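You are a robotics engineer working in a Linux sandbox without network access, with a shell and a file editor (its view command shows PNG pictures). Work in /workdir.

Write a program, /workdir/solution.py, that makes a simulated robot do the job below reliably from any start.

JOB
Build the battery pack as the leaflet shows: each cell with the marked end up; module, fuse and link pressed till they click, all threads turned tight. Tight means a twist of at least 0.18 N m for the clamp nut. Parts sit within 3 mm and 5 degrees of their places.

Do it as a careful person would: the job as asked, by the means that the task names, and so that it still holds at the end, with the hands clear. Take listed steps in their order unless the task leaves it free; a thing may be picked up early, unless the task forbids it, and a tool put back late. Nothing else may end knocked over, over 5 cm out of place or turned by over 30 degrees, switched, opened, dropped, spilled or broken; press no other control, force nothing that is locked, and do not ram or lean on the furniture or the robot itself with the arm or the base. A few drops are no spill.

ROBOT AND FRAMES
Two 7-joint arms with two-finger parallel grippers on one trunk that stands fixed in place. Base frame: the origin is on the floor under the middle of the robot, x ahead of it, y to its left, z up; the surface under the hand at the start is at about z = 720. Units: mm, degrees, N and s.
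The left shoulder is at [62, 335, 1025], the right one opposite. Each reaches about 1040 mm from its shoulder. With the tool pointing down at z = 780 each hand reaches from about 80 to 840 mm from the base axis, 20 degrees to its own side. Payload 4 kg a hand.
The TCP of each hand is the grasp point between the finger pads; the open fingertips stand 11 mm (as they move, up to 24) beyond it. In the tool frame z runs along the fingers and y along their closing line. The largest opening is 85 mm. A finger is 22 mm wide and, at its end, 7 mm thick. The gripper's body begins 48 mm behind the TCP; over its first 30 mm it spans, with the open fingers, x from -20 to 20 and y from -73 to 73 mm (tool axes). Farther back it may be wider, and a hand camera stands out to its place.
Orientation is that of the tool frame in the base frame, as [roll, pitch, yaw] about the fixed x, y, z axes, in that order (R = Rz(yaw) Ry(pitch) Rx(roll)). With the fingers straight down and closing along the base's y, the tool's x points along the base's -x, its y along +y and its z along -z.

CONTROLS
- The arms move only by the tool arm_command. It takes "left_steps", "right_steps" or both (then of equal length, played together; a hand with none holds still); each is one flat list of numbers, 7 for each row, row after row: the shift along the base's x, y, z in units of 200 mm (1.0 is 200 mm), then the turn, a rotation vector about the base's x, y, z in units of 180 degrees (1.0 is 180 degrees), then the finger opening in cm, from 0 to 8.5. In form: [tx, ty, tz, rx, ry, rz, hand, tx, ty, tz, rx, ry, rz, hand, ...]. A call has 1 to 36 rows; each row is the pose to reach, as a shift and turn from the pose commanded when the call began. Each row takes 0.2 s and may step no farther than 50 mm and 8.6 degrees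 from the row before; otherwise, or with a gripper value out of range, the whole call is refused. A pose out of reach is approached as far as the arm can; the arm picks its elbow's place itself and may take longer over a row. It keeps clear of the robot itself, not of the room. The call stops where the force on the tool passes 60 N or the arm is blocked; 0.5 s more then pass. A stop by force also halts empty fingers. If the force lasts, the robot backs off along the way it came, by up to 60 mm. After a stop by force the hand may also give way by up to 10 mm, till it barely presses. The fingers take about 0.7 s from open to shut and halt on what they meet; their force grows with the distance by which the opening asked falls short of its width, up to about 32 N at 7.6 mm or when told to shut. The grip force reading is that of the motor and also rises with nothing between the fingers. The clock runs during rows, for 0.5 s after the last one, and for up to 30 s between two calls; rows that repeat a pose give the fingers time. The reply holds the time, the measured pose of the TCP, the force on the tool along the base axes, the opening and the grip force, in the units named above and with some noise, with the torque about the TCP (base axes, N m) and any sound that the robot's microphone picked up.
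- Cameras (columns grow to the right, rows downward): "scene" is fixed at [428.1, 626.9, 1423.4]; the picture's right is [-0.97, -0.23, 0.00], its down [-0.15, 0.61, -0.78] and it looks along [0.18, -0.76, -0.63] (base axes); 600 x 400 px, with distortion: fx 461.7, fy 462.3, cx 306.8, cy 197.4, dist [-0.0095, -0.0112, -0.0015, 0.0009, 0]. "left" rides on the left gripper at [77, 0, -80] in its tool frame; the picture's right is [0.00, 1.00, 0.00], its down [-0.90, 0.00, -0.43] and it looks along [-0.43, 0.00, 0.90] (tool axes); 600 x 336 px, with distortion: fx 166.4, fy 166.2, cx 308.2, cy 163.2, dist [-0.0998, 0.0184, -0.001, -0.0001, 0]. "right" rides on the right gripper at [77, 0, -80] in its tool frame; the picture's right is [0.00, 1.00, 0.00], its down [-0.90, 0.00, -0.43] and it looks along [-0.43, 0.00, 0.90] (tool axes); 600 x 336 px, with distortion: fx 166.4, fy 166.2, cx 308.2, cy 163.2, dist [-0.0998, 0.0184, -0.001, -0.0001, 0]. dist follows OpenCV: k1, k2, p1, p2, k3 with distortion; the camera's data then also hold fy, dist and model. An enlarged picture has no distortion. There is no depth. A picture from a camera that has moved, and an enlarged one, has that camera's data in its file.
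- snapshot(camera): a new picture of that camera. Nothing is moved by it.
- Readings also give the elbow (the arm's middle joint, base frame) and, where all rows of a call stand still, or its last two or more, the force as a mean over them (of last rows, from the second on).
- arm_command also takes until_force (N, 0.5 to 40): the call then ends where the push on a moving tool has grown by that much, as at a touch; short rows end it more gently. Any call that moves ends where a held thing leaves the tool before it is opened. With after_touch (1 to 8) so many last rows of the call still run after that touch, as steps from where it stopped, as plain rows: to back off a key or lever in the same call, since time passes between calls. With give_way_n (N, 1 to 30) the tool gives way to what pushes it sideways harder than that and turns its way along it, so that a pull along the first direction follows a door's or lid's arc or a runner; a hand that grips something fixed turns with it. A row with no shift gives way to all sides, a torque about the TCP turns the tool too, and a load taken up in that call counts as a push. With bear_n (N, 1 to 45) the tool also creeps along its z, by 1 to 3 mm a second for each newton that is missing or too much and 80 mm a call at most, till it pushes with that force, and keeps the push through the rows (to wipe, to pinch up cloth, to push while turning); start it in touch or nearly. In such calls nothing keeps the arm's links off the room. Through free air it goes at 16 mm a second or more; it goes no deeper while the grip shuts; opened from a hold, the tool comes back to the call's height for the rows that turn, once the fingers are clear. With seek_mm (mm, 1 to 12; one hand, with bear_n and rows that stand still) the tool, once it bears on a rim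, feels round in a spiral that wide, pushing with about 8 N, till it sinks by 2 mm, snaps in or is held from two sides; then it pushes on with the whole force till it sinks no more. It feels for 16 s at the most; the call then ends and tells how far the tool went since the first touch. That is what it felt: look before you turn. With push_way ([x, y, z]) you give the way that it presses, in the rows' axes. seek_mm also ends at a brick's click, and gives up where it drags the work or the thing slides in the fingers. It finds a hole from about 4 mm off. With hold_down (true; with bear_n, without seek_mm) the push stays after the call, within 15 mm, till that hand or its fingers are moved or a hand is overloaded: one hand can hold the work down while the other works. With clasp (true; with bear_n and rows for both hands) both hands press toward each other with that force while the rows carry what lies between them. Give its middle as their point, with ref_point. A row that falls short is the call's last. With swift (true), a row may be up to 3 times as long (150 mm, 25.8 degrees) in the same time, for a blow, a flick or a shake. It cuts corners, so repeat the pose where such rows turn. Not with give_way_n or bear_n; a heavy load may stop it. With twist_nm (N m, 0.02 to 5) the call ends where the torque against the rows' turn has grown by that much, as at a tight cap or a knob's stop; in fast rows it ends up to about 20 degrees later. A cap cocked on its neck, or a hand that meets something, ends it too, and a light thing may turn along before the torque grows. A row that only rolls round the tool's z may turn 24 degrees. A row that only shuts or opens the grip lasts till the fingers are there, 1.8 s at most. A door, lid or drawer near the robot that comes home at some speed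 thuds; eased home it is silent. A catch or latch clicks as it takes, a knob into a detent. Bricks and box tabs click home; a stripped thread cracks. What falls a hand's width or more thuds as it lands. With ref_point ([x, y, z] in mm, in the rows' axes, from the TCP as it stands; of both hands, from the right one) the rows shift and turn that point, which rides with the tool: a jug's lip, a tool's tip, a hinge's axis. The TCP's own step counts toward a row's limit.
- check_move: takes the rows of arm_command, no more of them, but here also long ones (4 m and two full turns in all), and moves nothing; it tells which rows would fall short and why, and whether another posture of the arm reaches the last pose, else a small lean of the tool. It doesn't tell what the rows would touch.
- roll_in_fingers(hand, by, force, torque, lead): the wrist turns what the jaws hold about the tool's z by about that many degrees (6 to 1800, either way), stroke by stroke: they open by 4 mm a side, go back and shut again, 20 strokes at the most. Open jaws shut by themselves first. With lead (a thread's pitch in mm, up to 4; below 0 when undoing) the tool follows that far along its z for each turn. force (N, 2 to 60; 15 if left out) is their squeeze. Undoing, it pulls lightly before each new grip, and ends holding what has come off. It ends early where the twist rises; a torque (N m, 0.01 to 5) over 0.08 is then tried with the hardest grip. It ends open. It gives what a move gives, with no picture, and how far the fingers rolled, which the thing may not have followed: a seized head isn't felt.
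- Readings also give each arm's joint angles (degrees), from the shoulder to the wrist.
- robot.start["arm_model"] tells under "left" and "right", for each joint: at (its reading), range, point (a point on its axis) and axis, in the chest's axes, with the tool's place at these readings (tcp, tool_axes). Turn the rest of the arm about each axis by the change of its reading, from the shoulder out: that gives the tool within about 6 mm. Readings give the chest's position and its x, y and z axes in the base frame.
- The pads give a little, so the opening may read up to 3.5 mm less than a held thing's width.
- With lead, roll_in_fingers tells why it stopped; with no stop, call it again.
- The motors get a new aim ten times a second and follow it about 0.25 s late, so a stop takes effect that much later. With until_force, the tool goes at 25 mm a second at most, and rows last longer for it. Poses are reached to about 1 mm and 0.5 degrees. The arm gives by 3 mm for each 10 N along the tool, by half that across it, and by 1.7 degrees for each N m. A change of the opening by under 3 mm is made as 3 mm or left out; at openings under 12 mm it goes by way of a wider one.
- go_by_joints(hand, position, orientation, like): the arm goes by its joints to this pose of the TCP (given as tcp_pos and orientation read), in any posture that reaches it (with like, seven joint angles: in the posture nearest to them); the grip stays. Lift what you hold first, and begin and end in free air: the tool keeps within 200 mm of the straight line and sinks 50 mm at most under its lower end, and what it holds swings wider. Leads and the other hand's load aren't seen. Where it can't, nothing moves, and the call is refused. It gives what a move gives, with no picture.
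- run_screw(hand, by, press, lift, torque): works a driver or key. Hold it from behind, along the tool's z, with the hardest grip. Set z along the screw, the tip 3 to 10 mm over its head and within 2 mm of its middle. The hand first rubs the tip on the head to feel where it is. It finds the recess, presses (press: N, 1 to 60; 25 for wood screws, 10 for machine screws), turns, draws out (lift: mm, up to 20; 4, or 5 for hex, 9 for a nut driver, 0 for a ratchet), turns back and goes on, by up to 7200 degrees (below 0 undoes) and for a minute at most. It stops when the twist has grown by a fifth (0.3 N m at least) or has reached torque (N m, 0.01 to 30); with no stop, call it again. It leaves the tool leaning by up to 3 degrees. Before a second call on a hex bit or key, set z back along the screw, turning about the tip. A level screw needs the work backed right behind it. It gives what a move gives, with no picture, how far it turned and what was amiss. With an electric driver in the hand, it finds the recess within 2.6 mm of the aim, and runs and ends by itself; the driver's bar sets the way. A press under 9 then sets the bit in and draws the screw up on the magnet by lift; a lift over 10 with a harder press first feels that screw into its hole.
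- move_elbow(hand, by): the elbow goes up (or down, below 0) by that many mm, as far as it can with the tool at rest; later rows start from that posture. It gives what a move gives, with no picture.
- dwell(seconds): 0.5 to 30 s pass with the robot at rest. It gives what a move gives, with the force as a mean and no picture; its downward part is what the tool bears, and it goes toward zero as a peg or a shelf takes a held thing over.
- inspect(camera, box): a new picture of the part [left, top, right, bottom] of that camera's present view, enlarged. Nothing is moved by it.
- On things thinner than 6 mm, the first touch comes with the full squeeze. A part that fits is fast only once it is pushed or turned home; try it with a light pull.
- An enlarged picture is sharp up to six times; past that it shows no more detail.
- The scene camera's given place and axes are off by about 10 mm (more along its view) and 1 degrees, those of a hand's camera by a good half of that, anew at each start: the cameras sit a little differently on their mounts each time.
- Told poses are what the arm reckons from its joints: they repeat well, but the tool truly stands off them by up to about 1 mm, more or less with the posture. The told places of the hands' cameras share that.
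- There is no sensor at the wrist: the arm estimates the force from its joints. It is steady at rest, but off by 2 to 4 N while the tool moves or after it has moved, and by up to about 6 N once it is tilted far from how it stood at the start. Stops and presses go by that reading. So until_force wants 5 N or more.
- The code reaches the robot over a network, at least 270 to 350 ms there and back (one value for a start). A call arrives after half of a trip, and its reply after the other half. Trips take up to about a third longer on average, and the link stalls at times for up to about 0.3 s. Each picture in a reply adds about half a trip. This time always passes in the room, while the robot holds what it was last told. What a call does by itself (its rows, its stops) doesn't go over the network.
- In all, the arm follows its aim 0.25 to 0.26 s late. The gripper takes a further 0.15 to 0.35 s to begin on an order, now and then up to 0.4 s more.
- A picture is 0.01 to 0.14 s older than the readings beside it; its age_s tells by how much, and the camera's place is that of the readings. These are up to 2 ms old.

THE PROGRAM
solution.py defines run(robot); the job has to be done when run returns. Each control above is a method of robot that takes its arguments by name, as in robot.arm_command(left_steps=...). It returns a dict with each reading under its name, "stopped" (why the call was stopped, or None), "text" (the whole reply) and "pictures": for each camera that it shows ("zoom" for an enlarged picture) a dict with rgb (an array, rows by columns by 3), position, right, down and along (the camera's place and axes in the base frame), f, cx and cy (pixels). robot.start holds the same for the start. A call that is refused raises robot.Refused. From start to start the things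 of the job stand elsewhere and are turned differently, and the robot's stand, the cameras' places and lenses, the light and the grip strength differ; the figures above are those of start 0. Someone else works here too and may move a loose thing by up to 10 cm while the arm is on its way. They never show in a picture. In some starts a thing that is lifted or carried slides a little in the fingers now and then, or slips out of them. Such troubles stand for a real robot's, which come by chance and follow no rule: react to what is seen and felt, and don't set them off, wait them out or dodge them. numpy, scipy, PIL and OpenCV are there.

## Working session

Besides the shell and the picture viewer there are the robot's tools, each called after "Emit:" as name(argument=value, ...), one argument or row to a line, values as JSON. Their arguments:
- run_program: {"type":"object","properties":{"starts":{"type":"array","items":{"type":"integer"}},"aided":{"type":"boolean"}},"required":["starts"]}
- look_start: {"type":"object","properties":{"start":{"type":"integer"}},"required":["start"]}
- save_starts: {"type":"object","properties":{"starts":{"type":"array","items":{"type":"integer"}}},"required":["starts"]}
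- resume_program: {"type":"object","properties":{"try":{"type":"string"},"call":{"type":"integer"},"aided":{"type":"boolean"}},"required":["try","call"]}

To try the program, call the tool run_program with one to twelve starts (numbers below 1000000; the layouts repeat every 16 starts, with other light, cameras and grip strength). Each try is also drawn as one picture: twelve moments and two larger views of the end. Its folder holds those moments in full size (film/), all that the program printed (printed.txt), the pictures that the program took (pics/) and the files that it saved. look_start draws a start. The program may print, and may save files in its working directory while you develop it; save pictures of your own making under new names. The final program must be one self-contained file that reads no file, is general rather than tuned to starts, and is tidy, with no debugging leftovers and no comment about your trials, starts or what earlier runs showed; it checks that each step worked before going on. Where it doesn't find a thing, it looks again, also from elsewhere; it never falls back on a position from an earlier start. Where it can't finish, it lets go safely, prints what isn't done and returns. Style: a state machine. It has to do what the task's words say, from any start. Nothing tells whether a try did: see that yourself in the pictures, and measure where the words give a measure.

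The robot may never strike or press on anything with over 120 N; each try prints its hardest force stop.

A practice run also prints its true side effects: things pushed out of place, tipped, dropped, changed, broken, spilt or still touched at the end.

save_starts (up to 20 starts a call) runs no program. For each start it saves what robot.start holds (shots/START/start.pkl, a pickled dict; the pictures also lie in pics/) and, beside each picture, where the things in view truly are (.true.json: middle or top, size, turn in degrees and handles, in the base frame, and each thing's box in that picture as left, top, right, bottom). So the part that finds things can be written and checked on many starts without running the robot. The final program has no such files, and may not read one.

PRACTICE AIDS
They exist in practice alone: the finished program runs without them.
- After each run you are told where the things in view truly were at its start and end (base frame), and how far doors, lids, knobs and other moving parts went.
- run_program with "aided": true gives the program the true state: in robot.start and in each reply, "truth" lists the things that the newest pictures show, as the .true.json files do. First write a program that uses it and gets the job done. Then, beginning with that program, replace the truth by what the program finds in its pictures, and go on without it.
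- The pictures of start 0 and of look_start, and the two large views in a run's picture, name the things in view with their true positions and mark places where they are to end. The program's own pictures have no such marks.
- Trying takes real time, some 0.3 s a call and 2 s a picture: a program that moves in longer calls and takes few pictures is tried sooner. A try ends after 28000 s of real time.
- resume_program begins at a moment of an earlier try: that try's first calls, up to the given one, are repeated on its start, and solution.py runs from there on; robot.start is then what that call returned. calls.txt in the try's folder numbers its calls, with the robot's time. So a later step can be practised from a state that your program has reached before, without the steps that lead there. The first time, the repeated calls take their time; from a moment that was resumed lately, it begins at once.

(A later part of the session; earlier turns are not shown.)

```bash
cd /workdir; sed -n 392,530p src/g_build.py; cat src/f_world.py src/c_zbench.py
```

```text
        return self.work_in

    def work_in(self):
        """Rocks the part under a light push, and feels round for the way in if that is not enough."""
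        hand, cradle, seat = self.hand, self.world.cradle, self.move.seat
        mouth = max(seat.mouth, self.height - (seat.rim - seat.mouth) - 0.7)
        self.settle()
        if self.height > mouth and not hand.clicked:
            hand.bear(9, 0.4, slant=0, seek_mm=2.5 if seat.kind in PUSH_FITS else 4)
            cradle.pose = shifted(cradle.pose, 0.8 * (hand.pose - self.goal)[:3, 3] * [1, 1, 0])
            self.settle()
        hand.ease()
        if not hand.clicked and not -6 < self.height < mouth:
            hand.shunned.append(self.goal)
            raise Setback(f"the {seat.name} stopped {self.height:.1f} mm over its seat")
        return self.screw_on if seat.kind is NUT else self.press if seat.kind in PUSH_FITS else self.release

    def screw_on(self):
        """Runs a nut down to just above the strip; run further, it would lever up the other end."""
        self.held = None
        self.roll(self.hand, self.move.seat, 4.3 * 360, torque=0.06)
        return self.release

    def tighten(self):
        """One hand holds the cradle down while the other turns its nut tight."""
        world = self.world
        hand = next(hand for hand in self.hands if not world.nut_of(hand).fast)
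        holder, seat = self.other(hand), world.nut_of(hand)
        self.call_up(hand, GRIPS[NUT][0].width + PICK_STROKE)
        turning = Planner(self.hands, NUT, world.bench.wood).places(world.pose_of(seat), hand.side)
        if not turning:
            raise Setback(f"the {seat.name} is out of reach")
        within = inv(world.cradle.pose) @ turning[0].tool
        self.sight_cradle(hand, hand.within_reach(shifted(turning[0].tool, UP * 50)))
        tool = world.cradle.pose @ within
        hand.travel(hand.within_reach(shifted(tool, UP * 30), LONGEST_REACH), CRUISE - 8)
        self.set_fingertips(world.fingertip_hold([holder], apply(world.cradle.pose, (-22, 106 * holder.side, 0))))
        holder.bear(20, 1.5, hold_down=True)
        self.reach_for(hand, tool, seat.name, 2)
        rolled, seat.fast = self.roll(hand, seat, 5 * 360, torque=0.3)
        hand.lift(30)
        holder.ease()
        holder.lift(HOVER)
        if not seat.fast:
            raise Setback(f"the {seat.name} does not get tight")
        if rolled > 150:
            world.nut_of(holder).fast = False
        return self.choose

    def press(self):
        """Presses the held part into its socket; a leaning hand, which turns under load, only sets it firmly."""
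        hand, seat = self.hand, self.move.seat
        hand.press((18,) if abs(self.move.place.grip.lean) > 30 else (18, 28))
        if not hand.clicked:
            self.check_hold()
            if angle((hand.pose @ self.held)[:3, 2], UP) > 7:
                raise Setback(f"the {seat.name} has turned in the fingers")
        return self.release

    def release(self):
        hand, seat, part = self.hand, self.move.seat, self.move.part
        part.pose = hand.pose @ (inv(self.move.place.grip.tool) if self.held is None else self.held)
        self.let_go(RELEASE_STROKE if seat.kind is not NUT else PICK_STROKE)
        self.world.loose.remove(part)
        seat.fast = seat.kind in PUSH_FITS and hand.clicked
        view = hand.look(apply(part.pose, part.kind.corners * ([2, 1.1, 2] if part.kind.long else [2, 2, 1.2])))
        seat.filled = stands_at(part.kind, [view], part.pose) or seat.fast or seat.kind is CELL
        return self.choose if seat.filled else self.check_seat

    def check_seat(self):
        """Looks closely at the seat: its part is in it, lies askew on it and counts as loose, or is gone."""
        seat = self.seat
        part = Part(seat.kind, shifted(self.world.pose_of(seat), UP * min(seat.mouth / 2, 2)))
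        views = self.close_views(part)
        seat.filled = stands_at(part.kind, views, part.pose)
        if not seat.filled:
            seat.run_down = 0.0
            lean = 2 if part.kind.long else 8
            part.pose, share = fit_outline(part.kind, views, part.pose, [3, 3, 5, lean, 8, lean / 2], reach=4)
            if share < 0.45:
                raise Setback(f"the {seat.name} is not in its seat")
            self.world.loose.append(part)
            self.examined.add(part)
        return self.choose

    def press_home(self):
        """Presses on the top of a part with shut fingers till it clicks, or has twice been felt to be home."""
        world, seat = self.world, self.seat
        top = seat.kind.corners[seat.kind.corners[:, 2] > seat.kind.corners[:, 2].max() - 0.05].mean(axis=0)
        hold = world.fingertip_hold(self.hands, apply(world.pose_of(seat), top))
        hand = hold.hand
        self.call_up(hand, 0)
        self.sight_cradle(hand, shifted(hold.tool, UP * 110))
        hold = world.fingertip_hold([hand], apply(world.pose_of(seat), top))
        hand.clicked = False
        self.set_fingertips(hold, seat.rim)
        hand.press((20, 32, 45))
        seat.felt_home += hand.pose[2, 3] < hold.tool[2, 3] + 1.5
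        hand.lift(HOVER)
        seat.fast = hand.clicked or seat.felt_home > 1
        if not seat.fast:
            hand.shunned.append(hold.tool)
        return self.choose if seat.fast else self.check_seat

    def recover(self):
        """Lifts the hands clear. A part still held is tried once more or put down; then the robot looks round."""
        if not self.holding:
            self.held = None
        for hand in self.hands:
            hand.ease()
            if hand.aim[2, 3] < CRUISE + 30:
                hand.lift(CRUISE + 40 - hand.aim[2, 3])
        if self.holding:
            self.retries += 1
            receiver = self.hand is self.move.place.hand
            if self.retries < 3 and self.move.seat:
                return self.insert if receiver else self.hand_over
            move = self.world.move_back(self.move.part, self.move.place if receiver else self.move.pick)
            self.move = move or Move(self.move.part, self.move.pick, self.move.pick, 0)
            self.move.retreat = True
            return self.set_down
        for hand in self.hands:
            hand.back_off()
        return self.unfold

    def finish(self):
        """Clears the hands; a part still held is first lowered till it stands on something."""
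        if self.holding:
            self.hand.feel(shifted(self.hand.aim, UP * (TABLE - self.hand.aim[2, 3])), force=6)
            self.let_go(PICK_STROKE)
        for hand in self.hands:
            self.park(hand)
        return None


def run(robot):
    Builder(robot).run()


# ---------------------------------------------------------------- what is known, and what to move next

class World:
    def __init__(self, hands):
        self.hands, self.seats, self.loose = hands, leaflet(), []
        self.bench = self.cradle = None
        self.ghosts = []        # parts that were not there on a closer look

    def pose_of(self, seat):
        return shifted(self.cradle.pose @ seat.pose, -UP * seat.run_down)

    def nut_of(self, hand):
        return next(seat for seat in self.seats if seat.side == hand.side)

    def built(self):
        return [self.cradle] + [Part(seat.kind, self.pose_of(seat)) for seat in self.seats if seat.filled]

    def obstacles(self, *without):
        parts = [part for part in self.built() + self.loose if part not in without]
        return np.vstack([self.bench.boards, self.bench.wood] + [part.points for part in parts])

    def take_stock(self, views, thorough):
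        """Finds the fixed things and as many loose parts of each kind as there are empty seats."""
        self.bench, self.loose = Bench(views, self.cradle), []
        wanted = [seat.kind for seat in self.seats if not seat.filled]
        for kind in dict.fromkeys(wanted):
            found = find_loose(kind, views, self.bench, self.built(), wanted.count(kind), thorough)
            found.sort(key=lambda entry: 0.4 * self.doubts(entry[1]) - entry[0])
            self.loose += [part for _, part in found[:wanted.count(kind)]]

    def doubts(self, part):
        return sum(ghost.kind is part.kind and norm(ghost.pose[:2, 3] - part.pose[:2, 3]) < 12 for ghost in self.ghosts)

    def lying_on(self, part):
        """The loose parts that would be lifted with this one."""
        def over(other):
            points = apply(inv(part.pose), other.points)
            return sum(np.sum(solid.depth(points - drop * part.pose[2, :3]) > 1.5) for drop in range(4, 30, 4)
                       for solid in part.kind.solids[:2])

        return [other for other in self.loose if other is not part and other.pose[2, 3] > part.pose[2, 3] - 3 and over(other) > 3]

    def has_room(self, part, tool, width):
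        return Planner(self.hands, part.kind, self.obstacles(part)).crowding(tool, width, RELEASE_STROKE) < np.inf

    def rest_for(self, kind, pose):
        """The usual rest of this kind that is nearest to the pose."""
        rests = [rest for rest in kind.rests if rest[0] % 90 == 0]
        return min(rests, key=lambda rest: (abs(rest[0] - angle(pose[:3, 2], UP)) // 20, rest[1]))

    def move_aside(self, part, keep_free):
        """A move that takes a part to a free spot, clear of the given points."""
        planner = Planner(self.hands, part.kind, self.obstacles(part))
        picks = planner.holds(part.pose, PICK_STROKE)
        spots = Planner(self.hands, part.kind, np.vstack([planner.obstacles, keep_free]))
        return planner.staged(part, picks, spots.free_poses(self.bench, *self.rest_for(part.kind, part.pose)))

    def move_back(self, part, hold):
        """A move that brings a part from this hold to a free spot, or None."""
        planner = Planner(self.hands, part.kind, self.obstacles(part))
        rests = {pitch: height for pitch, height in part.kind.rests[::-1] if pitch % 90 == 0}
        for rests in (rests.items(), part.kind.falls):
            move = planner.staged(part, [hold], [pose for rest in rests for pose in planner.free_poses(self.bench, *rest)])
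            if move:
                return move
        return None

    def next_move(self, seat):
        """The move that fills the seat or, if there is none, one that leads to it."""
        goal, kind = self.pose_of(seat), seat.kind
        parts = [part for part in self.loose if part.kind is kind]
        free = [part for part in parts if not self.lying_on(part)]
        planners = {part: Planner(self.hands, kind, self.obstacles(part)) for part in free}
        picks = {part: planners[part].holds(part.pose, PICK_STROKE) for part in free}
        places = Planner(self.hands, kind, self.obstacles(*parts[:len(parts) == 1])).places(goal, seat.side)
        move = cheapest(Planner.direct(part, picks[part], places) for part in free)
        if kind is CELL and not move:
            turned = [part for part in free if part.pose[:3, 2] @ goal[:3, 2] < 0.5]
            same = len(free) - len(turned)
            move = not same and cheapest(planners[part].handed_over(part, picks[part], places) for part in turned)
        if move:
            move.seat, move.within = seat, inv(self.cradle.pose) @ move.place.pose
        if not move or move.cost > 6 and not move.meeting:
            rest = self.rest_for(kind, goal)
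            easiest = sorted((part for part in free if picks[part] and (kind is not CELL or part.pose[:3, 2] @ goal[:3, 2] > -0.5)),
                             key=lambda part: picks[part][0].cost)
            move = cheapest([move] + [planners[part].staged(part, picks[part], planners[part].free_poses(self.bench, *rest), places)
                                      for part in easiest[:1] if places])
        return move or self.clearing_move(parts, goal)

    def post_strain(self, cradle):
        """How hard it is for upright hands to reach both posts of a cradle at this pose."""
        return max(hand.strain(cradle @ shifted(self.nut_of(hand).pose, UP * 14) @ NUT.spins @ GRIPS[NUT][0].tool).min()
                   for hand in self.hands)

    def posts_too_far(self):
        return self.post_strain(self.cradle.pose) > 1

    def cradle_move(self):
        """A move that brings both posts under an upright hand, or clears its way; None if they are."""
        def gap(points, pose):
            return box_distance(np.array([[(-43, -120, -PLATE), (47, 120, 200)]]), apply(inv(pose), points))

        if not self.posts_too_far():
            return None
        now, strain = self.cradle.pose, self.post_strain
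        options, least = [], min(8, gap(self.bench.wood, now) - 0.5)
        for shift in grid(spaced(-110, 0, 10), spaced(-60, 60, 10), [0]):
            way = [shifted(now, shift * share) for share in (0.3, 0.6, 1)]
            if strain(way[-1]) < strain(now) - 0.3 and min(gap(self.bench.wood, pose) for pose in way) > least:
                blockers = [part for part in self.loose if min(gap(part.points, pose) for pose in way) < 8
                            or gap(part.points, way[-1]) < min(32, gap(part.points, now))]
                options.append((2 * strain(way[-1]) + norm(shift) / 50 + 0.7 * len(blockers), way, blockers))
        fixed = set()
        for _, way, blockers in sorted(options, key=lambda option: option[0]):
            if fixed.intersection(blockers):
                continue
            if blockers:
                move = self.move_aside(blockers[0], np.vstack([apply(pose, CRADLE.points) for pose in way]))
                fixed.add(blockers[0])
            else:
                around = np.vstack([self.obstacles(self.cradle), apply(now, CRADLE.solids[-3].corners)])
                planner = Planner(self.hands, CRADLE, around)
                move = planner.direct(self.cradle, planner.holds(now, PICK_STROKE),
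                                      Planner(self.hands, CRADLE, self.bench.wood).holds(way[-1], PICK_STROKE))
            if move:
                return move
        return None

    def fingertip_hold(self, hands, spot):
        """How one of these hands can set its shut fingertips on this point."""
        obstacles = self.obstacles()
        holds = Planner(hands, SPOT, obstacles[obstacles[:, 2] > spot[2] + 2]).holds(frame(*spot), 0)
        if not holds:
            raise Setback("no way was found to press there")
        return holds[0]

    def clearing_move(self, parts, goal):
        """A move that takes away what lies on or next to one of these parts."""
        for part in parts:
            tree = cKDTree(part.points[:, :2])
            gaps = {other: tree.query(other.points[:, :2])[0].min() for other in self.loose if other is not part}
            for other in self.lying_on(part) or sorted((other for other in gaps if gaps[other] < 35), key=gaps.get):
                move = self.move_aside(other, np.vstack([part.points, other.points]))
                if move:
                    return move
        raise Setback(f"no way was found to hold the {parts[0].kind.name}")


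# ---------------------------------------------------------------- the bench and what lies on it

@dataclass(eq=False)
class Part:
    kind: Kind
    pose: np.ndarray

    @property
    def points(self):
        return apply(self.pose, self.kind.points)


def count_colours(views, points, *groups):
    """For each group of colours, in how many views each point shows one of them."""
    colours = np.array([np.where(view.shows(points), view.colour_at(view.project(points)), HIDDEN) for view in views])
    return [np.isin(colours, [COLOUR_CODE[name] for name in group]).sum(axis=0) for group in groups]


class Bench:
    """The blue mat, the boards that stand behind it, and the wooden things on and beside it."""

    def __init__(self, views, cradle):
        xs, ys = spaced(380, 920, 4), spaced(-760, 680, 4)
        floor = grid(xs, ys, [TABLE])
        blue, other = count_colours(views, floor, ["mat"], ["pale", "green"])
        mask = cv2.morphologyEx((blue > other).reshape(len(xs), -1).astype(np.uint8), cv2.MORPH_OPEN, np.ones((3, 3)))
        _, patches, sizes, _ = cv2.connectedComponentsWithStats(mask)
        self.mat = floor[(sizes[patches.ravel(), cv2.CC_STAT_AREA] > 250) & (mask.ravel() > 0)]
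        if len(self.mat) < 1500:
            raise Setback("the mat was not seen")
        middle, sides, turn = cv2.minAreaRect(self.mat[:, :2].astype(np.float32))
        self.pose = frame(*middle, TABLE, yaw=(turn + 45) % 90 - 45)
        self.half = np.sort(sides) / 2 + 2
        boards = grid([self.half[0] + 18], spaced(-700, 700, 8), spaced(0, 280, 8))
        boards[:, 0] += np.minimum(0.3 * boards[:, 2], 32)
        self.boards, self.wood = apply(self.pose, boards), self.wooden_things(views, cradle)

    def area(self, gap, front, back, left, right):
        """Points all over the mat and these margins round it."""
        across, along = self.half
        points = grid(spaced(-across - front, across + back, gap), spaced(-along - right, along + left, gap), [0])
        return apply(self.pose, points)[:, :2]

    def wooden_things(self, views, cradle):
        """Fills the room that looks wooden from all sides; only beside the mat is any of it tall."""
        columns, layers = self.area(2.5, 20, 10, 20, 170), []
        columns = columns[cKDTree(cradle.points[:, :2]).query(columns)[0] > 4]
        beside = apply(inv(self.pose), np.c_[columns, np.zeros(len(columns))])[:, 1] < -self.half[1] - 10
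        for height in (4, 12.5, 19, 29, 42, 56, 70, 85, 100):
            points = np.c_[columns, np.full(len(columns), TABLE + height)]
            wood, blue, other = count_colours(views, points, ["wood"], ["mat"],
                                              ["green", "pale", "red", "yellow", "orange"])
            solid = (wood > 1 + 4 * blue + np.where(beside, 3, 0.7) * other) & (beside | (height < 35))
            solid[solid] = cKDTree(columns[solid]).query_ball_point(columns[solid], 6, return_length=True) > 5
            columns, beside = columns[solid], beside[solid]
            layers.append(points[solid])
        return np.vstack(layers)

    def carve(self, view):
        """Drops the supposed wood through which a close view sees something blue."""
        self.wood = self.wood[count_colours([view], self.wood, ["mat", "blue"])[0] == 0]


def level_play(kind, pose, shift, turn):
    """Play along the table and about the vertical, unless such a turn would not show."""
    return [shift, shift, 0.1, 0.05, 0.05, turn if kind.period or abs(pose[2, 2]) < 0.98 else 0.05]


def resting_play(kind, pose):
    """How far a lying part may be from where the search has it; only some parts are found leaning."""
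    return [6, 6, 3, 8, 8, 8] if any(pitch % 90 for pitch, _ in kind.rests) else level_play(kind, pose, 6, 8)


def settled(kind, pose):
    """The pose of a small part, set exactly into one of its rests if it is nearly so."""
    for pitch, height in [] if kind.long else kind.rests:
        rest = frame(*pose[:2, 3], TABLE + height, pitch=pitch, yaw=heading(pose @ frame(yaw=90)) - 90)
        step = step_between(pose, rest)
        if abs(step[2]) < 3 and norm(step[3:]) < (5 if pitch % 90 else 10):
            return rest
    return pose


def find_loose(kind, views, bench, known, most, thorough=False):
    """Up to so many parts of a kind that are none of the known ones, with their scores, the likeliest first.

    A thorough search also covers the table beside the mat and the ways in which a fallen part lies.
    """
    beside = 110 * thorough
    area = bench.area(5 if kind.long else 3, 15, -25 if kind.long else 5, 15 + beside,
                      0 if kind.colour == "green" else 130 + beside)
    taken = [part.points[:, :2] for part in known if part.kind in (CRADLE, kind)]
    area = area[cKDTree(np.vstack(taken)).query(area)[0] > 6]
    guesses = []
    for rests, count in [(kind.rests, most + 4)] + [(kind.falls, 3)] * thorough:
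        guesses += search(kind, views, area, [(TABLE + height, kind.turns(pitch)) for pitch, height in rests], count)
    fits = []
    for _, guess in guesses:
        pose, score, share = fit_part(kind, views, guess, resting_play(kind, guess), reach=12 if kind.long else 5)
        if score > 0.28 and share > 0.1:
            oddness = abs(pose[2, 2] ** 2 - np.cos(np.radians(kind.rests[0][0])) ** 2)
            fits.append((score + share - 0.2 * oddness, pose))
    found = []
    for score, pose in sorted(fits, key=lambda fit: -fit[0]):
        if all(norm(pose[:2, 3] - other.pose[:2, 3]) > 17 for _, other in found):
            found.append((score, Part(kind, pose)))
    return found
```

```bash
cd /workdir; cat src/c_view.py src/c_vision.py
```

```text
# ---------------------------------------------------------------- pictures

HIDDEN = 255


def picture_pose(picture):
    pose = np.eye(4)
    axes = np.array([picture["right"], picture["down"], picture["along"]]).T
    pose[:3, :3], pose[:3, 3] = Rotation.from_matrix(axes).as_matrix(), picture["position"]
    return pose


class Camera:
    """A hand camera: where it is said to sit, the measured correction to that, and its colour cast."""

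    def __init__(self, picture, tool):
        self.f, self.centre = picture["f"], np.array([picture["cx"], picture["cy"]])
        self.distortion = picture["dist"][:2]
        self.size = np.array(picture["rgb"].shape[1::-1], float)
        self.told = inv(tool) @ picture_pose(picture)
        self.correction = np.eye(4)
        self.gain = np.ones(3)
        self.rise = 0.0         # how much higher its arm truly stands than it reckons

    @property
    def on_tool(self):
        return self.told @ self.correction

    def box_round(self, tool, points):
        local = apply(inv(tool @ self.on_tool), points)
        flat = np.clip(local[:, :2] / np.maximum(local[:, 2:], 1), -2, 2)
        radius = np.minimum(dot(flat, flat), 4)[:, None]
        pixels = self.centre + self.f * flat * (1 + self.distortion[0] * radius + self.distortion[1] * radius ** 2)
        low, high = np.clip(pixels.min(axis=0), 0, self.size), np.clip(pixels.max(axis=0), 0, self.size)
        half = np.clip((high - low) / 2 + 2, self.size / 12, self.size / 2)
        middle = np.clip((low + high) / 2, half, self.size - half)
        return np.clip(np.r_[middle - half, middle + half], 0, np.r_[self.size, self.size])


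class View:
    """An undistorted picture, with the pose and the opening of the hand that took it."""

    def __init__(self, picture, camera, opening):
        self.rgb, self.f, self.centre = picture["rgb"], picture["f"], np.array([picture["cx"], picture["cy"]])
        self.camera, self.told, self.opening = camera, picture_pose(picture), opening

    @property
    def tool(self):
        return shifted(self.told @ inv(self.camera.told), UP * self.camera.rise)

    @property
    def pose(self):
        return shifted(self.told @ self.camera.correction, UP * self.camera.rise)

    def project(self, points):
        pose = self.pose
        local = (points - pose[:3, 3]) @ pose[:3, :3]
        return self.centre + self.f * local[..., :2] / np.maximum(local[..., 2:], 1e-3)

    def shows(self, points, margin=0.0):
        """Which points lie in the picture, or no more than margin outside it."""
        half = np.array(self.rgb.shape[1::-1]) / 2
        depth = (points - self.pose[:3, 3]) @ self.pose[:3, 2]
        outside = (np.abs(self.project(points) - half) - half).max(axis=1)
        return (depth > 30) & (outside * depth < margin * self.f)

    @cached_property
    def colours(self):
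        """The colour code of each pixel; 0 for none of the known ones, HIDDEN behind the fingers."""
        tinted = cv2.GaussianBlur(self.rgb.astype(np.float32), (0, 0), 0.7) * np.float32(self.camera.gain / 255)
        hsv = cv2.cvtColor(tinted, cv2.COLOR_RGB2HSV)
        hsv[..., 0] = (hsv[..., 0] + 60) % 360 - 60
        codes = np.zeros(hsv.shape[:2], np.uint8)
        for name, ranges in reversed(COLOURS.items()):
            codes[cv2.inRange(hsv, *np.transpose(ranges)) > 0] = COLOUR_CODE[name]
        for box in gripper_boxes(self.opening)[:6] + [[-1.0] * 3, [1.0] * 3]:
            pixels = self.project(apply(self.tool, box_corners(box[None])))
            cv2.fillConvexPoly(codes, cv2.convexHull(pixels.round().astype(np.int32)), HIDDEN)
        return np.pad(codes[1:-1, 1:-1], 1, constant_values=HIDDEN)

    def refresh(self):
        """To be called when the camera's calibration has changed."""
        self.__dict__.pop("colours", None)

    def colour_at(self, pixels):
        height, width = self.colours.shape
        return self.colours[np.clip(pixels[..., 1] + 0.5, 0, height - 1).astype(int),
                            np.clip(pixels[..., 0] + 0.5, 0, width - 1).astype(int)]

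    def rgb_at(self, pixels):
        return cv2.remap(self.rgb, pixels.astype(np.float32), None, cv2.INTER_LINEAR).astype(np.float32)


def balance_colours(camera, views):
    """Sets the camera's gains so that the mat, the commonest bluish thing on the bench, has its tint."""
    bench = grid(spaced(500, 760, 6), spaced(-350, 300, 6), [TABLE])
    seen = np.vstack([view.rgb_at(view.project(bench)[None])[0] for view in views])
    seen = seen[seen.sum(axis=1) > 120]
    blueness = (seen[:, 2] - seen[:, 0]) / seen.sum(axis=1)
    camera.gain = MAT_TINT / np.median(seen[blueness > np.median(blueness)], axis=0)


# ---------------------------------------------------------------- finding things in pictures

def likeness(kind, views, turn, places, most=400):
    """How well the part, so turned, fits the views at each of these places: about 1 at best."""
    points, normals, codes = kind.spots
    points, normals, halo, halo_normals = (apply(turn, each) for each in (points, normals, *kind.halo))
    chosen = sample(np.flatnonzero((points[:, 2] > kind.buried) & (normals[:, 2] > -0.9)), most)
    points, normals, codes = points[chosen], normals[chosen], codes[chosen]
    halo, halo_normals = sample(halo, most // 2), sample(halo_normals, most // 2)
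    groups = 1.0 * (codes[:, None] == np.unique(codes))
    credit, seen = np.zeros((2, len(places), groups.shape[1]))
    spill, around = np.zeros((2, len(places)))
    for view in views:
        shown = view.shows(places, margin=np.ptp(points, axis=0).max() / 2)
        toward = unit(view.pose[:3, 3] - places[shown])
        colours = view.colour_at(view.project(places[shown, None] + points))
        weights = np.maximum(toward @ normals.T - 0.15, 0) * (colours != HIDDEN)
        credit[shown] += (weights * ((colours == codes) - 0.5 * (colours == COLOUR_CODE["mat"]))) @ groups
        seen[shown] += weights @ groups
        colours = view.colour_at(view.project(places[shown, None] + halo))
        weights = (np.abs(toward @ halo_normals.T) < 0.5) & (colours != HIDDEN)
        spill[shown] += (weights & (colours == COLOUR_CODE[kind.colour])).sum(axis=1)
        around[shown] += weights.sum(axis=1)
    shares = np.sqrt(seen)
    return dot(shares, credit / (seen + 0.5)) / (shares.sum(axis=1) + 0.1) - 0.8 * spill / (around + 1)


def likeness_at(kind, views, pose):
    return likeness(kind, views, shifted(pose, -pose[:3, 3]), pose[None, :3, 3])[0]


def coloured_places(colour, views, places, margin):
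    """Those places near which the colour shows in a fair share of the views."""
    votes, voters = np.zeros((2, len(places)))
    offsets = grid([-margin, 0, margin], [-margin, 0, margin], [0])
    for view in views:
        shown = np.flatnonzero(view.shows(places))
        colours = view.colour_at(view.project(places[shown, None] + offsets))
        votes[shown] += (colours == COLOUR_CODE[colour]).any(axis=1)
        voters[shown] += (colours != HIDDEN).all(axis=1)
    return places[votes > 0.45 * voters]


def search(kind, views, area, rests, most=1):
    """The likeliest poses, well apart, with their likeness. A rest is a height with the turns to try there."""
    found = []
    for height, turns in rests:
        places = coloured_places(kind.colour, views, np.c_[area, np.full(len(area), height)], 0.42 * kind.size[0])
        rough = sample(places, 20000 // len(turns))
        if len(places):
            scores = np.array([likeness(kind, views, turn, rough, 50) for turn in turns])
            leads = np.argsort(-scores, axis=None)[:15 + 6 * most]
            for which in np.unique(leads // len(rough)):
                near = cKDTree(rough[leads[leads // len(rough) == which] % len(rough)]).query(places)[0] < 14
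                found += [(score, shifted(turns[which], place))
                          for score, place in zip(likeness(kind, views, turns[which], places[near]), places[near])]
    best = []
    for score, pose in sorted(found, key=lambda entry: -entry[0]):
        if len(best) < most and all(norm(pose[:2, 3] - other[:2, 3]) > 17 for _, other in best):
            best.append((score, pose))
    return best


def outline_points(kind, solid, pose, view):
    """Points where a vivid colour ends on the outline of one solid of a part.

    Returns the points, the directions out of that colour in the picture, and the colour's codes.
    """
    pixels = view.project(apply(pose, solid.corners))
    starts = cv2.convexHull(pixels.astype(np.float32), returnPoints=False).ravel()
    ends = np.roll(starts, -1)
    sides = pixels[ends] - pixels[starts]
    lengths = np.r_[0, np.cumsum(norm(solid.corners[ends] - solid.corners[starts], axis=1))]
    along = spaced(0.4, lengths[-1] - 0.4, max(lengths[-1] / 160, 1.2))
    side = np.searchsorted(lengths, along) - 1
    share = ((along - lengths[side]) / np.diff(lengths)[side])[:, None]
    points = solid.corners[starts[side]] * (1 - share) + solid.corners[ends[side]] * share
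    outward = unit(sides[side, ::-1] * [1, -1])
    outward *= np.sign(dot(outward, pixels[starts[side]] - pixels.mean(axis=0)))[:, None]
    camera = inv(pose) @ view.pose
    eye, aside = camera[:3, 3], 0.4 * outward @ camera[:3, :2].T
    inner, outer = kind.colours_along(eye, np.vstack([points - aside, points + aside]) - eye).reshape(2, -1)
    within = points - 3 * aside
    mirrored = solid.grazed(eye, within - eye) & (view.colour_at(view.project(apply(pose, within))) != inner)
    keep = (inner == COLOUR_CODE[solid.colour]) & (outer != inner) & ~mirrored
    if COLOUR_CODE[solid.colour] not in VIVID:
        inner, outward, keep = outer, -outward, keep & np.isin(outer, VIVID)
    return apply(pose, points[keep]), outward[keep], inner[keep]


def outlines(kind, views, pose):
    """Each view that has any of the part's outline, with the points, directions and colours of that."""
    found = []
    for view in views:
        pieces = [outline_points(kind, solid, pose, view) for solid in kind.solids if solid.colour]
        found.append((view, *map(np.concatenate, zip(*pieces))))
    return [outline for outline in found if len(outline[1])]


def find_edges(view, points, outward, codes, reach):
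    """Where its colour ends, within reach of each outline point.

    Returns the points that could be seen, the normals of the planes from the camera through their
    edges, and which of them had an edge.
    """
    scale = view.f / norm(points.mean(axis=0) - view.pose[:3, 3])
    band = int(np.clip(round(scale), 2, 5))
    offsets = np.arange(-int(reach * scale) - 2 * band, int(reach * scale) + 2 * band + 1)
    centres = view.project(points)
    colours = view.colour_at(centres[:, None] + offsets[:, None] * outward[:, None])
    sums = [np.cumsum(mask, axis=1) for mask in (colours == codes[:, None], colours == HIDDEN)]
    inner, middle, outer = sums[0][:, :-2 * band], sums[0][:, band:-band], sums[0][:, 2 * band:]
    fall = (2 * middle - inner - outer) / band * (sums[1][:, 2 * band:] == sums[1][:, :-2 * band])
    cuts = offsets[band:-band] + 0.5
    best = np.argmax(fall - 0.3 * np.abs(cuts) / cuts[-1], axis=1)
    edges = centres + cuts[best, None] * outward
    profile = view.rgb_at(edges[:, None] + np.linspace(-2.5, 2.5, 11)[:, None] * outward[:, None])
    contrast = profile[:, :1] - profile[:, -1:]
    inside = np.clip(dot(profile - profile[:, -1:], contrast) / (dot(contrast, contrast) + 1), 0, 1)
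    edges += (inside.sum(axis=1) / 2 - 2.75)[:, None] * outward
    planes = unit(np.c_[outward, -dot(outward, edges - view.centre) / view.f] @ view.pose[:3, :3].T)
    found = fall.max(axis=1) > 0.7
    seen = found | (view.colour_at(centres) != HIDDEN)
    return points[seen], planes[seen], found[seen]


def snap_outline(kind, views, guess, spread):
    """Of many poses spread round the guess, the one with most of its outline near an edge of its colour."""
    pose, best = guess, np.zeros(6)
    for narrowing, band in ((1.0, 1.3), (0.35, 0.9), (0.12, 0.6)):
        tries = np.vstack([best, best + narrowing * np.random.default_rng(0).normal(size=(1200, 6))])
        steps, found = (tries - best) @ spread, outlines(kind, views, pose)
        every = 1 + sum(len(outline[1]) for outline in found) // 300
        hits = [np.zeros((len(steps), 1))]
        for view, *outline in found:
            points, outward, codes = (each[::every] for each in outline)
            pixels = view.project(points + steps[:, None, :3] + np.cross(np.radians(steps[:, None, 3:]), points - pose[:3, 3]))
            across = outward * max(band * view.f / norm(pose[:3, 3] - view.pose[:3, 3]), 1.5)
            inner, outer = view.colour_at(pixels - across), view.colour_at(pixels + across)
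            hits.append((inner == codes) & (outer != codes) & (outer != HIDDEN))
        winner = np.argmax(np.hstack(hits).mean(axis=1) - 0.012 * dot(tries, tries))
        pose, best = stepped(pose, steps[winner]), tries[winner]
    return pose


def fit_outline(kind, views, guess, play, axes=np.eye(3), reach=2.0):
    """Moves the part till its outlines lie on the edges in the views.

    play tells how far the guess may be off, along and about the given axes. Returns the pose and the
    share of the visible outline that lies on an edge.
    """
    spread = np.kron(np.eye(2), axes.T) * np.array(play, float)[:, None]
    pose, prior, share = snap_outline(kind, views, guess, spread), inv(spread).T, 0.0
    for reach in np.maximum(reach * np.array([1, 1, 0.6, 0.35, 0.2]), 1.2):
        rows = [np.zeros((0, 8))]
        for view, *outline in outlines(kind, views, pose):
            points, planes, found = find_edges(view, *outline, reach)
            levers = np.radians(np.cross(points - pose[:3, 3], planes))
            rows.append(np.c_[planes, levers, dot(planes, view.pose[:3, 3] - points), found])
        rows = np.vstack(rows)
        slopes, gaps = rows[rows[:, 7] > 0, :6], rows[rows[:, 7] > 0, 6]
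        if len(gaps) < 8:
            return pose, 0.0
        step, moved = np.zeros(6), step_between(guess, pose)
        for width in reach * np.array([0.8, 0.4, 0.25]):
            weights = np.sqrt(160 * len(views) / max(len(gaps), 60) / (1 + ((gaps - slopes @ step) / width) ** 2))
            step = np.linalg.lstsq(np.vstack([slopes * weights[:, None], prior]),
                                   np.r_[gaps * weights, -prior @ moved], rcond=None)[0]
        pose, share = stepped(pose, step), np.sum(np.abs(gaps - slopes @ step) < 0.8) / len(rows)
    return pose, share


def stands_at(kind, views, pose):
    """Whether the views show the part at this pose, not leaning."""
    lean = 0.1 if kind.long else 2
    found, share = fit_outline(kind, views, pose, [1.5, 1.5, 1, lean, lean, 1.5])
    step = step_between(pose, found)
    return share > (0.62 if len(views) == 1 else 0.45) and norm(step[:2]) < 4.5 and norm(step[3:5]) < 7


def pin_contrast(kind, views, pose):
    """How clearly a part's pins stand out from what lies beside them: 0 to 1."""
    contrasts = [np.zeros(1)]
    for view, pin in itertools.product(views, kind.solids[1:] if kind.pins else []):
        aside = np.ptp(pin.outline[:, 1]) / 2 + 1.8
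        points = grid([0], pin.outline[:, 1].mean() + [-aside, 0, aside], spaced(pin.bottom + 2.5, pin.top - 2, 1))
        eye = apply(inv(pose), view.pose[:3, 3])
        hidden = kind.solids[0].entry(eye, points - eye) < 1
        pixels = view.project(apply(pose, points))
        seen = ~(hidden | (view.colour_at(pixels) == HIDDEN)).reshape(3, -1).any(axis=0)
        left, middle, right = view.rgb_at(pixels.reshape(3, -1, 2))
        contrasts.append(np.sqrt(np.maximum(dot(middle - left, middle - right), 0))[seen])
    return min(np.concatenate(contrasts).mean() / 60, 1)


def fit_part(kind, views, guess, play, reach=2.0):
    """Fits a lying part and finds which way round it lies. Returns its pose, likeness and share of outline."""
    pose, share = fit_outline(kind, views, guess, play, reach=reach)
    if len(kind.lookalikes) > 1:
        pose = max((pose @ turn for turn in kind.lookalikes),
                   key=lambda pose: likeness_at(kind, views, pose) + pin_contrast(kind, views, pose))
    return pose, likeness_at(kind, views, pose), share


# ---------------------------------------------------------------- the cradle's label

LABEL_HEIGHT = TABLE + PLATE
LABEL_CORNERS = grid([-14, 14], [-104, 104], [0, 22])
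MARKS = [(slot % 2 == 1, pose) for slot, y in enumerate(SLOT_Y)
         for pose in (frame(0, y, 0), frame(8.1, y, 13.8, pitch=-90))]
MARK_CORNERS = np.vstack([apply(pose, grid([-6, 6], [-12, 12], [0])) for _, pose in MARKS])
ROW_BOX = np.array([[(8.5, -116, 0), (36, 116, 70)]])
FINGERTIPS = np.array([(11, 46.7, 8.6), (11, -46.7, 8.6)])
ROUND_FINGERTIPS = grid([11], [-68, 68], [-28, 28])
FINE = 0.25     # spacing of the samples in which marks are looked for


def readable_marks(camera, tool, screens):
    """How much of the label shows from this tool pose in the cradle's frame: 0 to 8.

    A screen is a frame that rides on the tool, with the boxes in it that block the view.
    """
    eye = tool @ camera.on_tool
    local = apply(inv(eye), MARK_CORNERS)
    clear = np.all(np.abs(local[:, :2]) < (1.2, 0.85) * local[:, 2:], axis=1)
    for pose, boxes in [(np.eye(4), ROW_BOX)] + [(tool @ pose, boxes) for pose, boxes in screens]:
        clear &= ~crosses(boxes, apply(inv(pose), eye[:3, 3]), apply(inv(pose), MARK_CORNERS))
    facing = [angle(eye[:3, 3] - pose[:3, 3], pose[:3, 2]) < 60 for _, pose in MARKS]
    return (clear.reshape(-1, 4).all(axis=1) & facing).reshape(-1, 2).any(axis=1).sum()


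def summit(profile):
    """Where a profile peaks, in samples from its middle; NaN if it does so at one of its ends."""
    at = np.argmax(profile)
    if not 0 < at < len(profile) - 1:
        return np.nan
    low, top, high = profile[at - 1:at + 2]
    return at - (len(profile) - 1) / 2 + (low - high) / (2 * (low - 2 * top + high) - 1e-9)


def flat_patch(length, width):
    """Points that cover a rectangle, as rows and columns."""
    x, y = np.meshgrid(spaced(-length / 2, length / 2, FINE), spaced(-width / 2, width / 2, FINE), indexing="ij")
    return np.stack([x, y, 0 * x], -1)


def read_marks(view, cradle):
    """The middles of the label's plus and minus marks: in the cradle's frame and in the picture."""
    patch, mark_patch = flat_patch(27, 36), flat_patch(14, 23)
    u, v = np.abs(mark_patch[..., 0]), np.abs(mark_patch[..., 1])
    minus = (v < 4) & (u < 1) | (v > 10.7) | (u > 6.2)
    found = []
    for plus, mark in MARKS:
        pose = cradle @ mark
        sight, covered = view.pose[:3, 3] - pose[:3, 3], view.colour_at(view.project(apply(pose, mark_patch[::8, ::8])))
        if angle(sight, pose[:3, 2]) > 68 or np.any(covered == HIDDEN):
            continue
        shape = (minus | plus & (v < 1) & (u < 4.3)).astype(np.float32)
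        shape = cv2.GaussianBlur(shape, (0, 0), 0.8 * norm(sight) / view.f / FINE)
        match = cv2.matchTemplate(view.rgb_at(view.project(apply(pose, patch))).min(axis=2), shape, cv2.TM_CCOEFF_NORMED)
        shift = FINE * np.array([summit(match.max(axis=1)), summit(match.max(axis=0)), 0])
        if match.max() > 0.6 and np.isfinite(shift).all():
            found.append(np.r_[mark[:3, 3], view.project(apply(pose, shift))])
    return np.reshape(found, (-1, 5))


def read_fingertips(views):
    """The tips of the light stripes on the open pads: in the tool frame and in the first of the views."""
    def colours(tip, patch):
        return np.array([view.rgb_at(view.project(apply(view.tool @ frame(*tip, pitch=-90), patch))) for view in views])

    stripe, asides, changes = (np.abs(flat_patch(1, 9)[:1, :, 1]) < 3.1).astype(np.float32), [], []
    for tip in FINGERTIPS:
        flanks = np.minimum(colours(tip, flat_patch(12, 21) - (17, 0, 0)).min(axis=3).mean(axis=(0, 1)), 110)
        asides.append(FINE * summit(cv2.matchTemplate(flanks[None], stripe, cv2.TM_CCOEFF_NORMED)[0]))
        ends = colours(tip, flat_patch(17, 3) + (0, np.nan_to_num(asides[-1]), 0)).mean(axis=2)
        changes.append(norm(ends[:, 3:] - ends[:, :-3], axis=2).max(axis=0))
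    first = np.argmax(np.max(changes, axis=0) > 0.4 * np.max(changes))
    near = np.abs(np.arange(len(changes[0])) - first - 2) < 7
    steps = np.array([(0, aside, FINE * summit(change * near)) for aside, change in zip(asides, changes)])
    if not np.isfinite(steps).all():
        raise Setback("the fingertips could not be made out")
    return np.c_[FINGERTIPS, views[0].project(apply(views[0].tool, FINGERTIPS + steps))]


def sight_label(view, near):
    """Looks for the label round this pose. Returns the cradle's rough pose and the marks, or None."""
    area = near[:2, 3] + grid(spaced(-21, 21, 3), spaced(-21, 21, 3))
    turns = [frame(yaw=heading(near) + turn) for turn in spaced(-6, 6, 2)]
    found = [pose for score, pose in search(CRADLE, [view], area, [(near[2, 3], turns)]) if score > 0.35]
    found += [snap_outline(CRADLE, [view], pose, np.diag([3, 4, 0, 0, 0, 1.5])) for pose in found]
    marks, pose = max(((read_marks(view, pose), pose) for pose in [near] + found), key=lambda pair: len(pair[0]))
    if len(marks) < 3:
        return None
    pose = fit_label(view, marks, pose, rise=10)
    marks = read_marks(view, pose)
    return (pose, marks) if len(marks) >= 4 and np.ptp(marks[:, 1]) > 70 else None


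def unmistakable(sighting):
    """Whether so much of the label was read that it cannot have been taken for itself two slots further on."""
    return bool(sighting) and np.ptp(sighting[1][:, 1]) > 130


def misses(view, pose, marks):
    """How far the marks of a thing at this pose lie from where they were read, in units of their accuracy."""
    points = apply(pose, marks[:, :3])
    scale = norm(view.pose[:3, 3] - points, axis=1)[:, None] / view.f
    return ((view.project(points) - marks[:, 3:]) * scale).ravel() / 0.08


def fit_label(view, marks, guess, rise=0.7):
    """The cradle's pose from the marks in one view; rise tells how far the guess may be off in height."""
    def residuals(x):
        return np.r_[misses(view, frame(*x[:3], yaw=x[3]), marks), (x[2] - guess[2, 3]) / rise]

    x = least_squares(residuals, np.r_[guess[:3, 3], heading(guess)], loss="soft_l1").x
    return frame(*x[:3], yaw=x[3])


def fit_camera(camera, sightings, guess, tip_views=()):
    """Corrects the camera's place by views of the label, in each of which the arm is a little off, and of the
    fingertips. Returns the cradle's pose."""
    tips = read_fingertips(tip_views) if tip_views else None
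    spread = np.repeat([8, 0.5] + [0.6, 0.1] * len(sightings), 3)

    def residuals(x):
        pose, steps = frame(*x[:3], yaw=x[3]), x[4:].reshape(-1, 6)
        camera.correction = stepped(np.eye(4), steps[0])
        seen = [misses(view, stepped(pose, step), marks) for (view, marks), step in zip(sightings, steps[1:])]
        seen += [misses(view, view.tool, tips) for view in tip_views[:1]]
        return np.r_[np.concatenate(seen), (x[2] - LABEL_HEIGHT) / 0.7, x[4:] / spread]

    start = np.r_[guess[:2, 3], LABEL_HEIGHT, heading(guess), step_between(np.eye(4), camera.correction)]
    x = least_squares(residuals, np.r_[start, np.zeros(6 * len(sightings))], loss="soft_l1").x
    left = np.abs(residuals(x))
    if np.median(left) > 2 or left[-len(spread):].max() > 6:
        raise Setback("the views of the label do not agree")
    return frame(*x[:3], yaw=x[3])
```

```bash
cd /workdir; cat tools/lg.sh tools/sm.sh; ls runs | tail -14; for s in 433 436 447; do grep -n "does not get tight" runs/041_start$s/printed.txt; done; cat tools/devrun.py
```

```text
#!/bin/bash
# lg.sh RUNGLOB FROMCALL [TOCALL]: compact log
f=$(ls -d /workdir/runs/$1*/log.txt | head -1)
python3 - $f ${2:-0} ${3:-99999} <<'P'
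import sys,re
n=0
for l in open(sys.argv[1]):
    k=re.search(r'#(\d+)',l)
    if k: n=int(k.group(1))
    if int(sys.argv[2])<=n<=int(sys.argv[3]):
        l=re.sub(r'(left|right) joints allow a turn about the tool.s z of: \[.*?\]( \|)?','',l.rstrip()); l=re.sub(r' +',' ',l).replace('[ ','[').replace(' ]',']').replace("'",'').replace('the force on the tool changed by as much as was asked','TOUCH').replace('until_force: ','uf'); l=re.sub(r'; the commanded pose[^|]*','',l); l=re.sub(r'stopped in row (\d+) \(\w+ hand\)',r'STOP\1',l)
        print(l[:330])
P
#!/bin/bash
# sm.sh RUNNO : one-line summaries
for d in /workdir/runs/$1_start*; do n=${d##*start}; echo "== $n (L$((n%16))) seeks $(grep -c seek_mm $d/log.txt) $(tail -1 $d/log.txt | cut -c1-100)"; grep -B0 "^PRINT Setback\|^RECOVER" $d/log.txt | tr '\n' ' ' | sed 's/PRINT Setback in /\n   /g' | cut -c1-200; echo; done | grep -v '^ *$'
040_start425
040_start430
041_start432
041_start433
041_start434
041_start436
041_start437
041_start438
041_start439
041_start440
041_start443
041_start444
041_start445
041_start447
1:Setback in tighten: the right nut does not get tight
1:Setback in tighten: the right nut does not get tight
3:Setback in tighten: the right nut does not get tight
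"""Dev harness: logs calls, views and fits; checkpoints the Builder at each state; resumes."""
import sys,os,pickle,types,time,re,json,traceback
sys.path.insert(0,'/workdir/tools')
from dev import source
import numpy as np
np.set_printoptions(precision=2,suppress=True,linewidth=200)
def module(text=None):
    m=types.ModuleType('cur'); sys.modules['cur']=m; text=text or source(); exec(compile(text,'cur.py','exec'),m.__dict__); return m
def shared(m):
    d={('kind',k.name):k for k in m.GRIPS}
    d.update({('grip',k.name,i):g for k in m.GRIPS for i,g in enumerate(m.GRIPS[k])}); return d
def dump(m,obj,path,robot=None):
    ids={id(v):k for k,v in shared(m).items()}
    if robot is not None: ids[id(robot)]=('robot',)
    class P(pickle.Pickler):
        def persistent_id(s,o): return ids.get(id(o))
    with open(path,'wb') as f: P(f,4).dump(obj)
def load(m,path,robot=None):
    d=shared(m); d[('robot',)]=robot
    class U(pickle.Unpickler):
        def persistent_load(s,k): return d.get(tuple(k))
    return U(open(path,'rb')).load()
class Proxy:
    def __init__(s,r,log,n=0): s.r,s.log,s.n=r,log,n; s.start=r.start; s.Refused=r.Refused; s.truth=r.start.get('truth'); s.t=0
    def note(s,h,rep): return ''
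    def __getattr__(s,name):
        def call(**k):
            s.n+=1
            try: rep=getattr(s.r,name)(**k)
            except s.r.Refused as e: s.log('  #%d %s REFUSED %s'%(s.n,name,e)); raise
            s.t=rep.get('time_s',s.t)
            if rep.get('truth'): s.truth=rep['truth']
            if name in('inspect','check_move'):
                if 'fall short' in rep['text']: s.log('  #%d check: %s'%(s.n,rep['text'][:200].replace('\n',' ')))
                return rep
            h=k.get('hand') or ('left' if 'left_steps' in k else 'right')
            o={a:b for a,b in k.items() if not a.endswith('steps') and a not in('hand','like','orientation','push_way')}
            if 'bear_n' in o and len(k.get(h+'_steps',[]))==19*7: o={'rock':8}
            extra=[l for l in rep['text'].split('\n') if not re.match(r'(time_s|left_|right_|chest)',l) and l.strip() and 'joints allow' not in l]
            s.log('  #%d t%.0f %s %s%s p%s w%.1f F%s %s %s'%(s.n,s.t,h[0],'' if name=='arm_command' else name,o or '',np.array(rep[h+'_tcp_pos']),rep[h+'_width'],np.array(rep[h+'_force']).round().astype(int),s.note(h,rep),' | '.join(extra)[:400]))
            if name=='roll_in_fingers' or 'heard' in rep['text'] or 'leaves' in rep['text'] or 'left the' in rep['text']:
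                s.n+=1; T=s.r.snapshot(camera='scene').get('truth') or []
                s.log('    tq',rep[h+'_wrist_torque'],[(t['name'].split()[-1],[int(c) for c in t['centre']],t['tilt'] if t['name']!='pack cradle' else t['yaw']) for t in T if (t['name']!='pack cell' and t['centre'][2]>738) or (t['name']=='pack cell' and t['tilt'] not in (0,180,1,179))])
            rep.pop('pictures',None); return rep
        return call
def run(robot):
    text=source(); open('cur.py','w').write(text); m=module(text); F=open('log.txt','w')
    def log(*a): print(*a,file=F,flush=True)
    opt=json.load(open('/workdir/tools/opt.json')); os.makedirs('ck',exist_ok=True); os.makedirs('fits',exist_ok=True)
    px=Proxy(robot,log,opt.get('call',0))
    if opt.get('resume'):
        b,name=load(m,'/workdir/runs/%s/ck/%d.pkl'%(opt['resume'],opt['call']),px)
        name=opt.get('as',name)
        for old,new in zip(b.world.seats,m.leaflet()):
            if not(old.filled and old.kind is m.NUT): old.pose=new.pose
            old.rim,old.side,old.mouth=new.rim,new.side,new.mouth; old.__dict__.setdefault('fast',False); old.__dict__.setdefault('run_down',0.0)
        st=px.start; px.start=pickle.load(open('/workdir/shots/3/start.pkl','rb')); fresh=m.Builder(px); px.start=st
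        for h_ in b.hands:
            if 'label_height' in h_.__dict__:
                h_.camera.rise=732-h_.__dict__.pop('label_height'); h_.aim[2,3]+=h_.camera.rise; h_.calibrated=True
        for o_,n_ in [(b,fresh),(b.world,fresh.world)]+list(zip(b.hands,fresh.hands)):
            for k_,v_ in n_.__dict__.items(): o_.__dict__.setdefault(k_,v_)
        w_=b.world.bench; w_.wood=w_.wood[m.cKDTree(b.world.cradle.points[:,:2]).query(w_.wood[:,:2])[0]>4]
    else: b,name=m.Builder(px),'unfold'
    m.LOG,m.PX=log,px
    def truth(*names):
        px.n+=1; T=robot.snapshot(camera='scene').get('truth') or []
        log('    TRUTH',[(t['name'].split()[-1],t['centre'],t['yaw'],t['tilt']) for t in T if t['name'].split()[-1] in names])
    m.TRUTH=truth
    if opt.get('patch'): exec(open('/workdir/tools/'+opt['patch']).read(),m.__dict__)
    def note(h,rep):
        hand=b.hands[h=='right']; pose=m.shifted(m.frame(*rep[h+'_tcp_pos'],*rep[h+'_orientation']),m.UP*hand.camera.rise); mv=b.move
        f=sys._getframe(); out=''; st=None
        while f:
            if f.f_code.co_name=='follow' and 'part' in f.f_locals: out+='e%s'%np.array2string(m.step_between(f.f_locals['part'][-1],pose)[:3],precision=1)
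            if f.f_code.co_name in('insert','work_in','press','press_home','release') and 'hand' in f.f_locals: st=f
            f=f.f_back
        if st and st.f_code.co_name=='press_home' and 'hold' in st.f_locals: out+=' over %.1f'%(pose[2,3]-st.f_locals['hold'].tool[2,3])
        elif st and mv.seat and hand is b.hand and b.held is not None:
            d=m.step_between(mv.within,m.inv(b.world.cradle.pose)@pose@b.held)
            if d[2]<40: out+=' S%s%.1fdeg,y%.1f'%(np.array2string(d[:3],precision=1),np.linalg.norm(d[3:5]),d[5])
        return out
    px.note=note
    def wrapfit(fn):
        f=getattr(m,fn)
        def g(kind,views,guess,play,*a,**k):
            r=f(kind,views,guess,play,*a,**k)
            if len(views)<=3 and not(fn=='fit_outline' and sys._getframe(1).f_code.co_name=='fit_part'):
                g.n+=1; tag='%d_%s%d'%(px.n,fn[4],g.n); who=sys._getframe(1).f_code.co_name
                ax=a[0] if a and fn=='fit_outline' else np.eye(3); st=m.step_between(guess,r[0]); st=np.r_[st[:3]@ax,st[3:]@ax]
                c=m.apply(r[0],(kind.corners.min(0)+kind.corners.max(0))/2); tr=[t for t in px.truth or [] if t['name'].endswith(kind.name.split()[-1])]
                t=min(tr,key=lambda t:np.linalg.norm(t['centre']-c)) if tr else None
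                log('  fit',tag,who,kind.name,'step',st,np.array(r[1:]),'err %s tilt %.1f/%s'%(c-t['centre'],m.angle(r[0][:3,2],m.UP),t['tilt']) if t else '')
                for v in views: v.__dict__.pop('colours',None) if False else None
                dump(m,dict(kind=kind,views=[{k_:x for k_,x in v.__dict__.items() if k_!='colours'} for v in views],guess=guess,play=play,a=a,k=k,r=r,truth=t,who=who),'fits/%s.pkl'%tag)
            return r
        g.n=0; setattr(m,fn,g)
    wrapfit('fit_outline'); wrapfit('fit_part')
    sl=m.sight_label
    def sight(view,near):
        r=sl(view,near); log('  label',None if r is None else (len(r[1]),m.step_between(near,r[0])[[0,1,2,5]]))
        if r is None or len(r[1])<7: dump(m,dict(view={k_:x for k_,x in view.__dict__.items() if k_!='colours'},near=near),'fits/%d_label.pkl'%px.n)
        return r
    m.sight_label=sight
    def desc(h): return '%s%+d/%d:%.1f'%(h.hand.name[0],h.grip.lean,(m.swing_and_twist(h.tool)[1]+180)%360-180,h.cost)
    def hook(state):
        nm=state.__name__; mv=b.move
        log('%s #%d t%.0f'%(nm.upper(),px.n,px.t),*(['%s>%s'%(mv.part.kind.name,mv.seat.name if mv.seat else mv.place.pose[:2,3]),mv.part.pose[:3,3],desc(mv.pick),desc(mv.place)] if nm in('fetch','draw_cradle') else []))
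        if nm in('choose','insert','hand_over','carry','peel','recover','tighten','press','press_home','screw_on') and not os.path.exists('ck/%d.pkl'%px.n): dump(m,(b,nm),'ck/%d.pkl'%px.n,px)
        if b.setbacks>opt.get('setbacks',6): return False
        if nm=='choose' and sum(s.filled for s in b.world.seats)>=opt.get('stop',99): return False
        return True
    def pr(*a):
        log('PRINT',*a); print(*a); e=sys.exc_info()[1]
        if isinstance(e,(ValueError,IndexError)): log(traceback.format_exc()); b.setbacks=99
        if e: log('  truth',[(t['name'].split()[-1],[int(c) for c in t['centre']],t['tilt']) for t in px.truth or []])
    m.print=pr
    states=[n for n in vars(m.Builder) if n in m.STATES] if hasattr(m,'STATES') else opt['states']
    for n in states:
        def mk(f):
            def w(self):
                if sys._getframe(1).f_code.co_name=='run' and not hook(f): return None
                return f(self)
            w.__name__=f.__name__; return w
        setattr(m.Builder,n,mk(getattr(m.Builder,n)))
    if name!='unfold':
        uf=m.Builder.unfold
        def first(self): m.Builder.unfold=uf; return getattr(self,name)
        m.Builder.unfold=first
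    try: b.run()
    except Exception: log(traceback.format_exc()); print(traceback.format_exc()[-600:])
    log('END t%.0f'%px.t,[s.name for s in b.world.seats if not s.filled])
```

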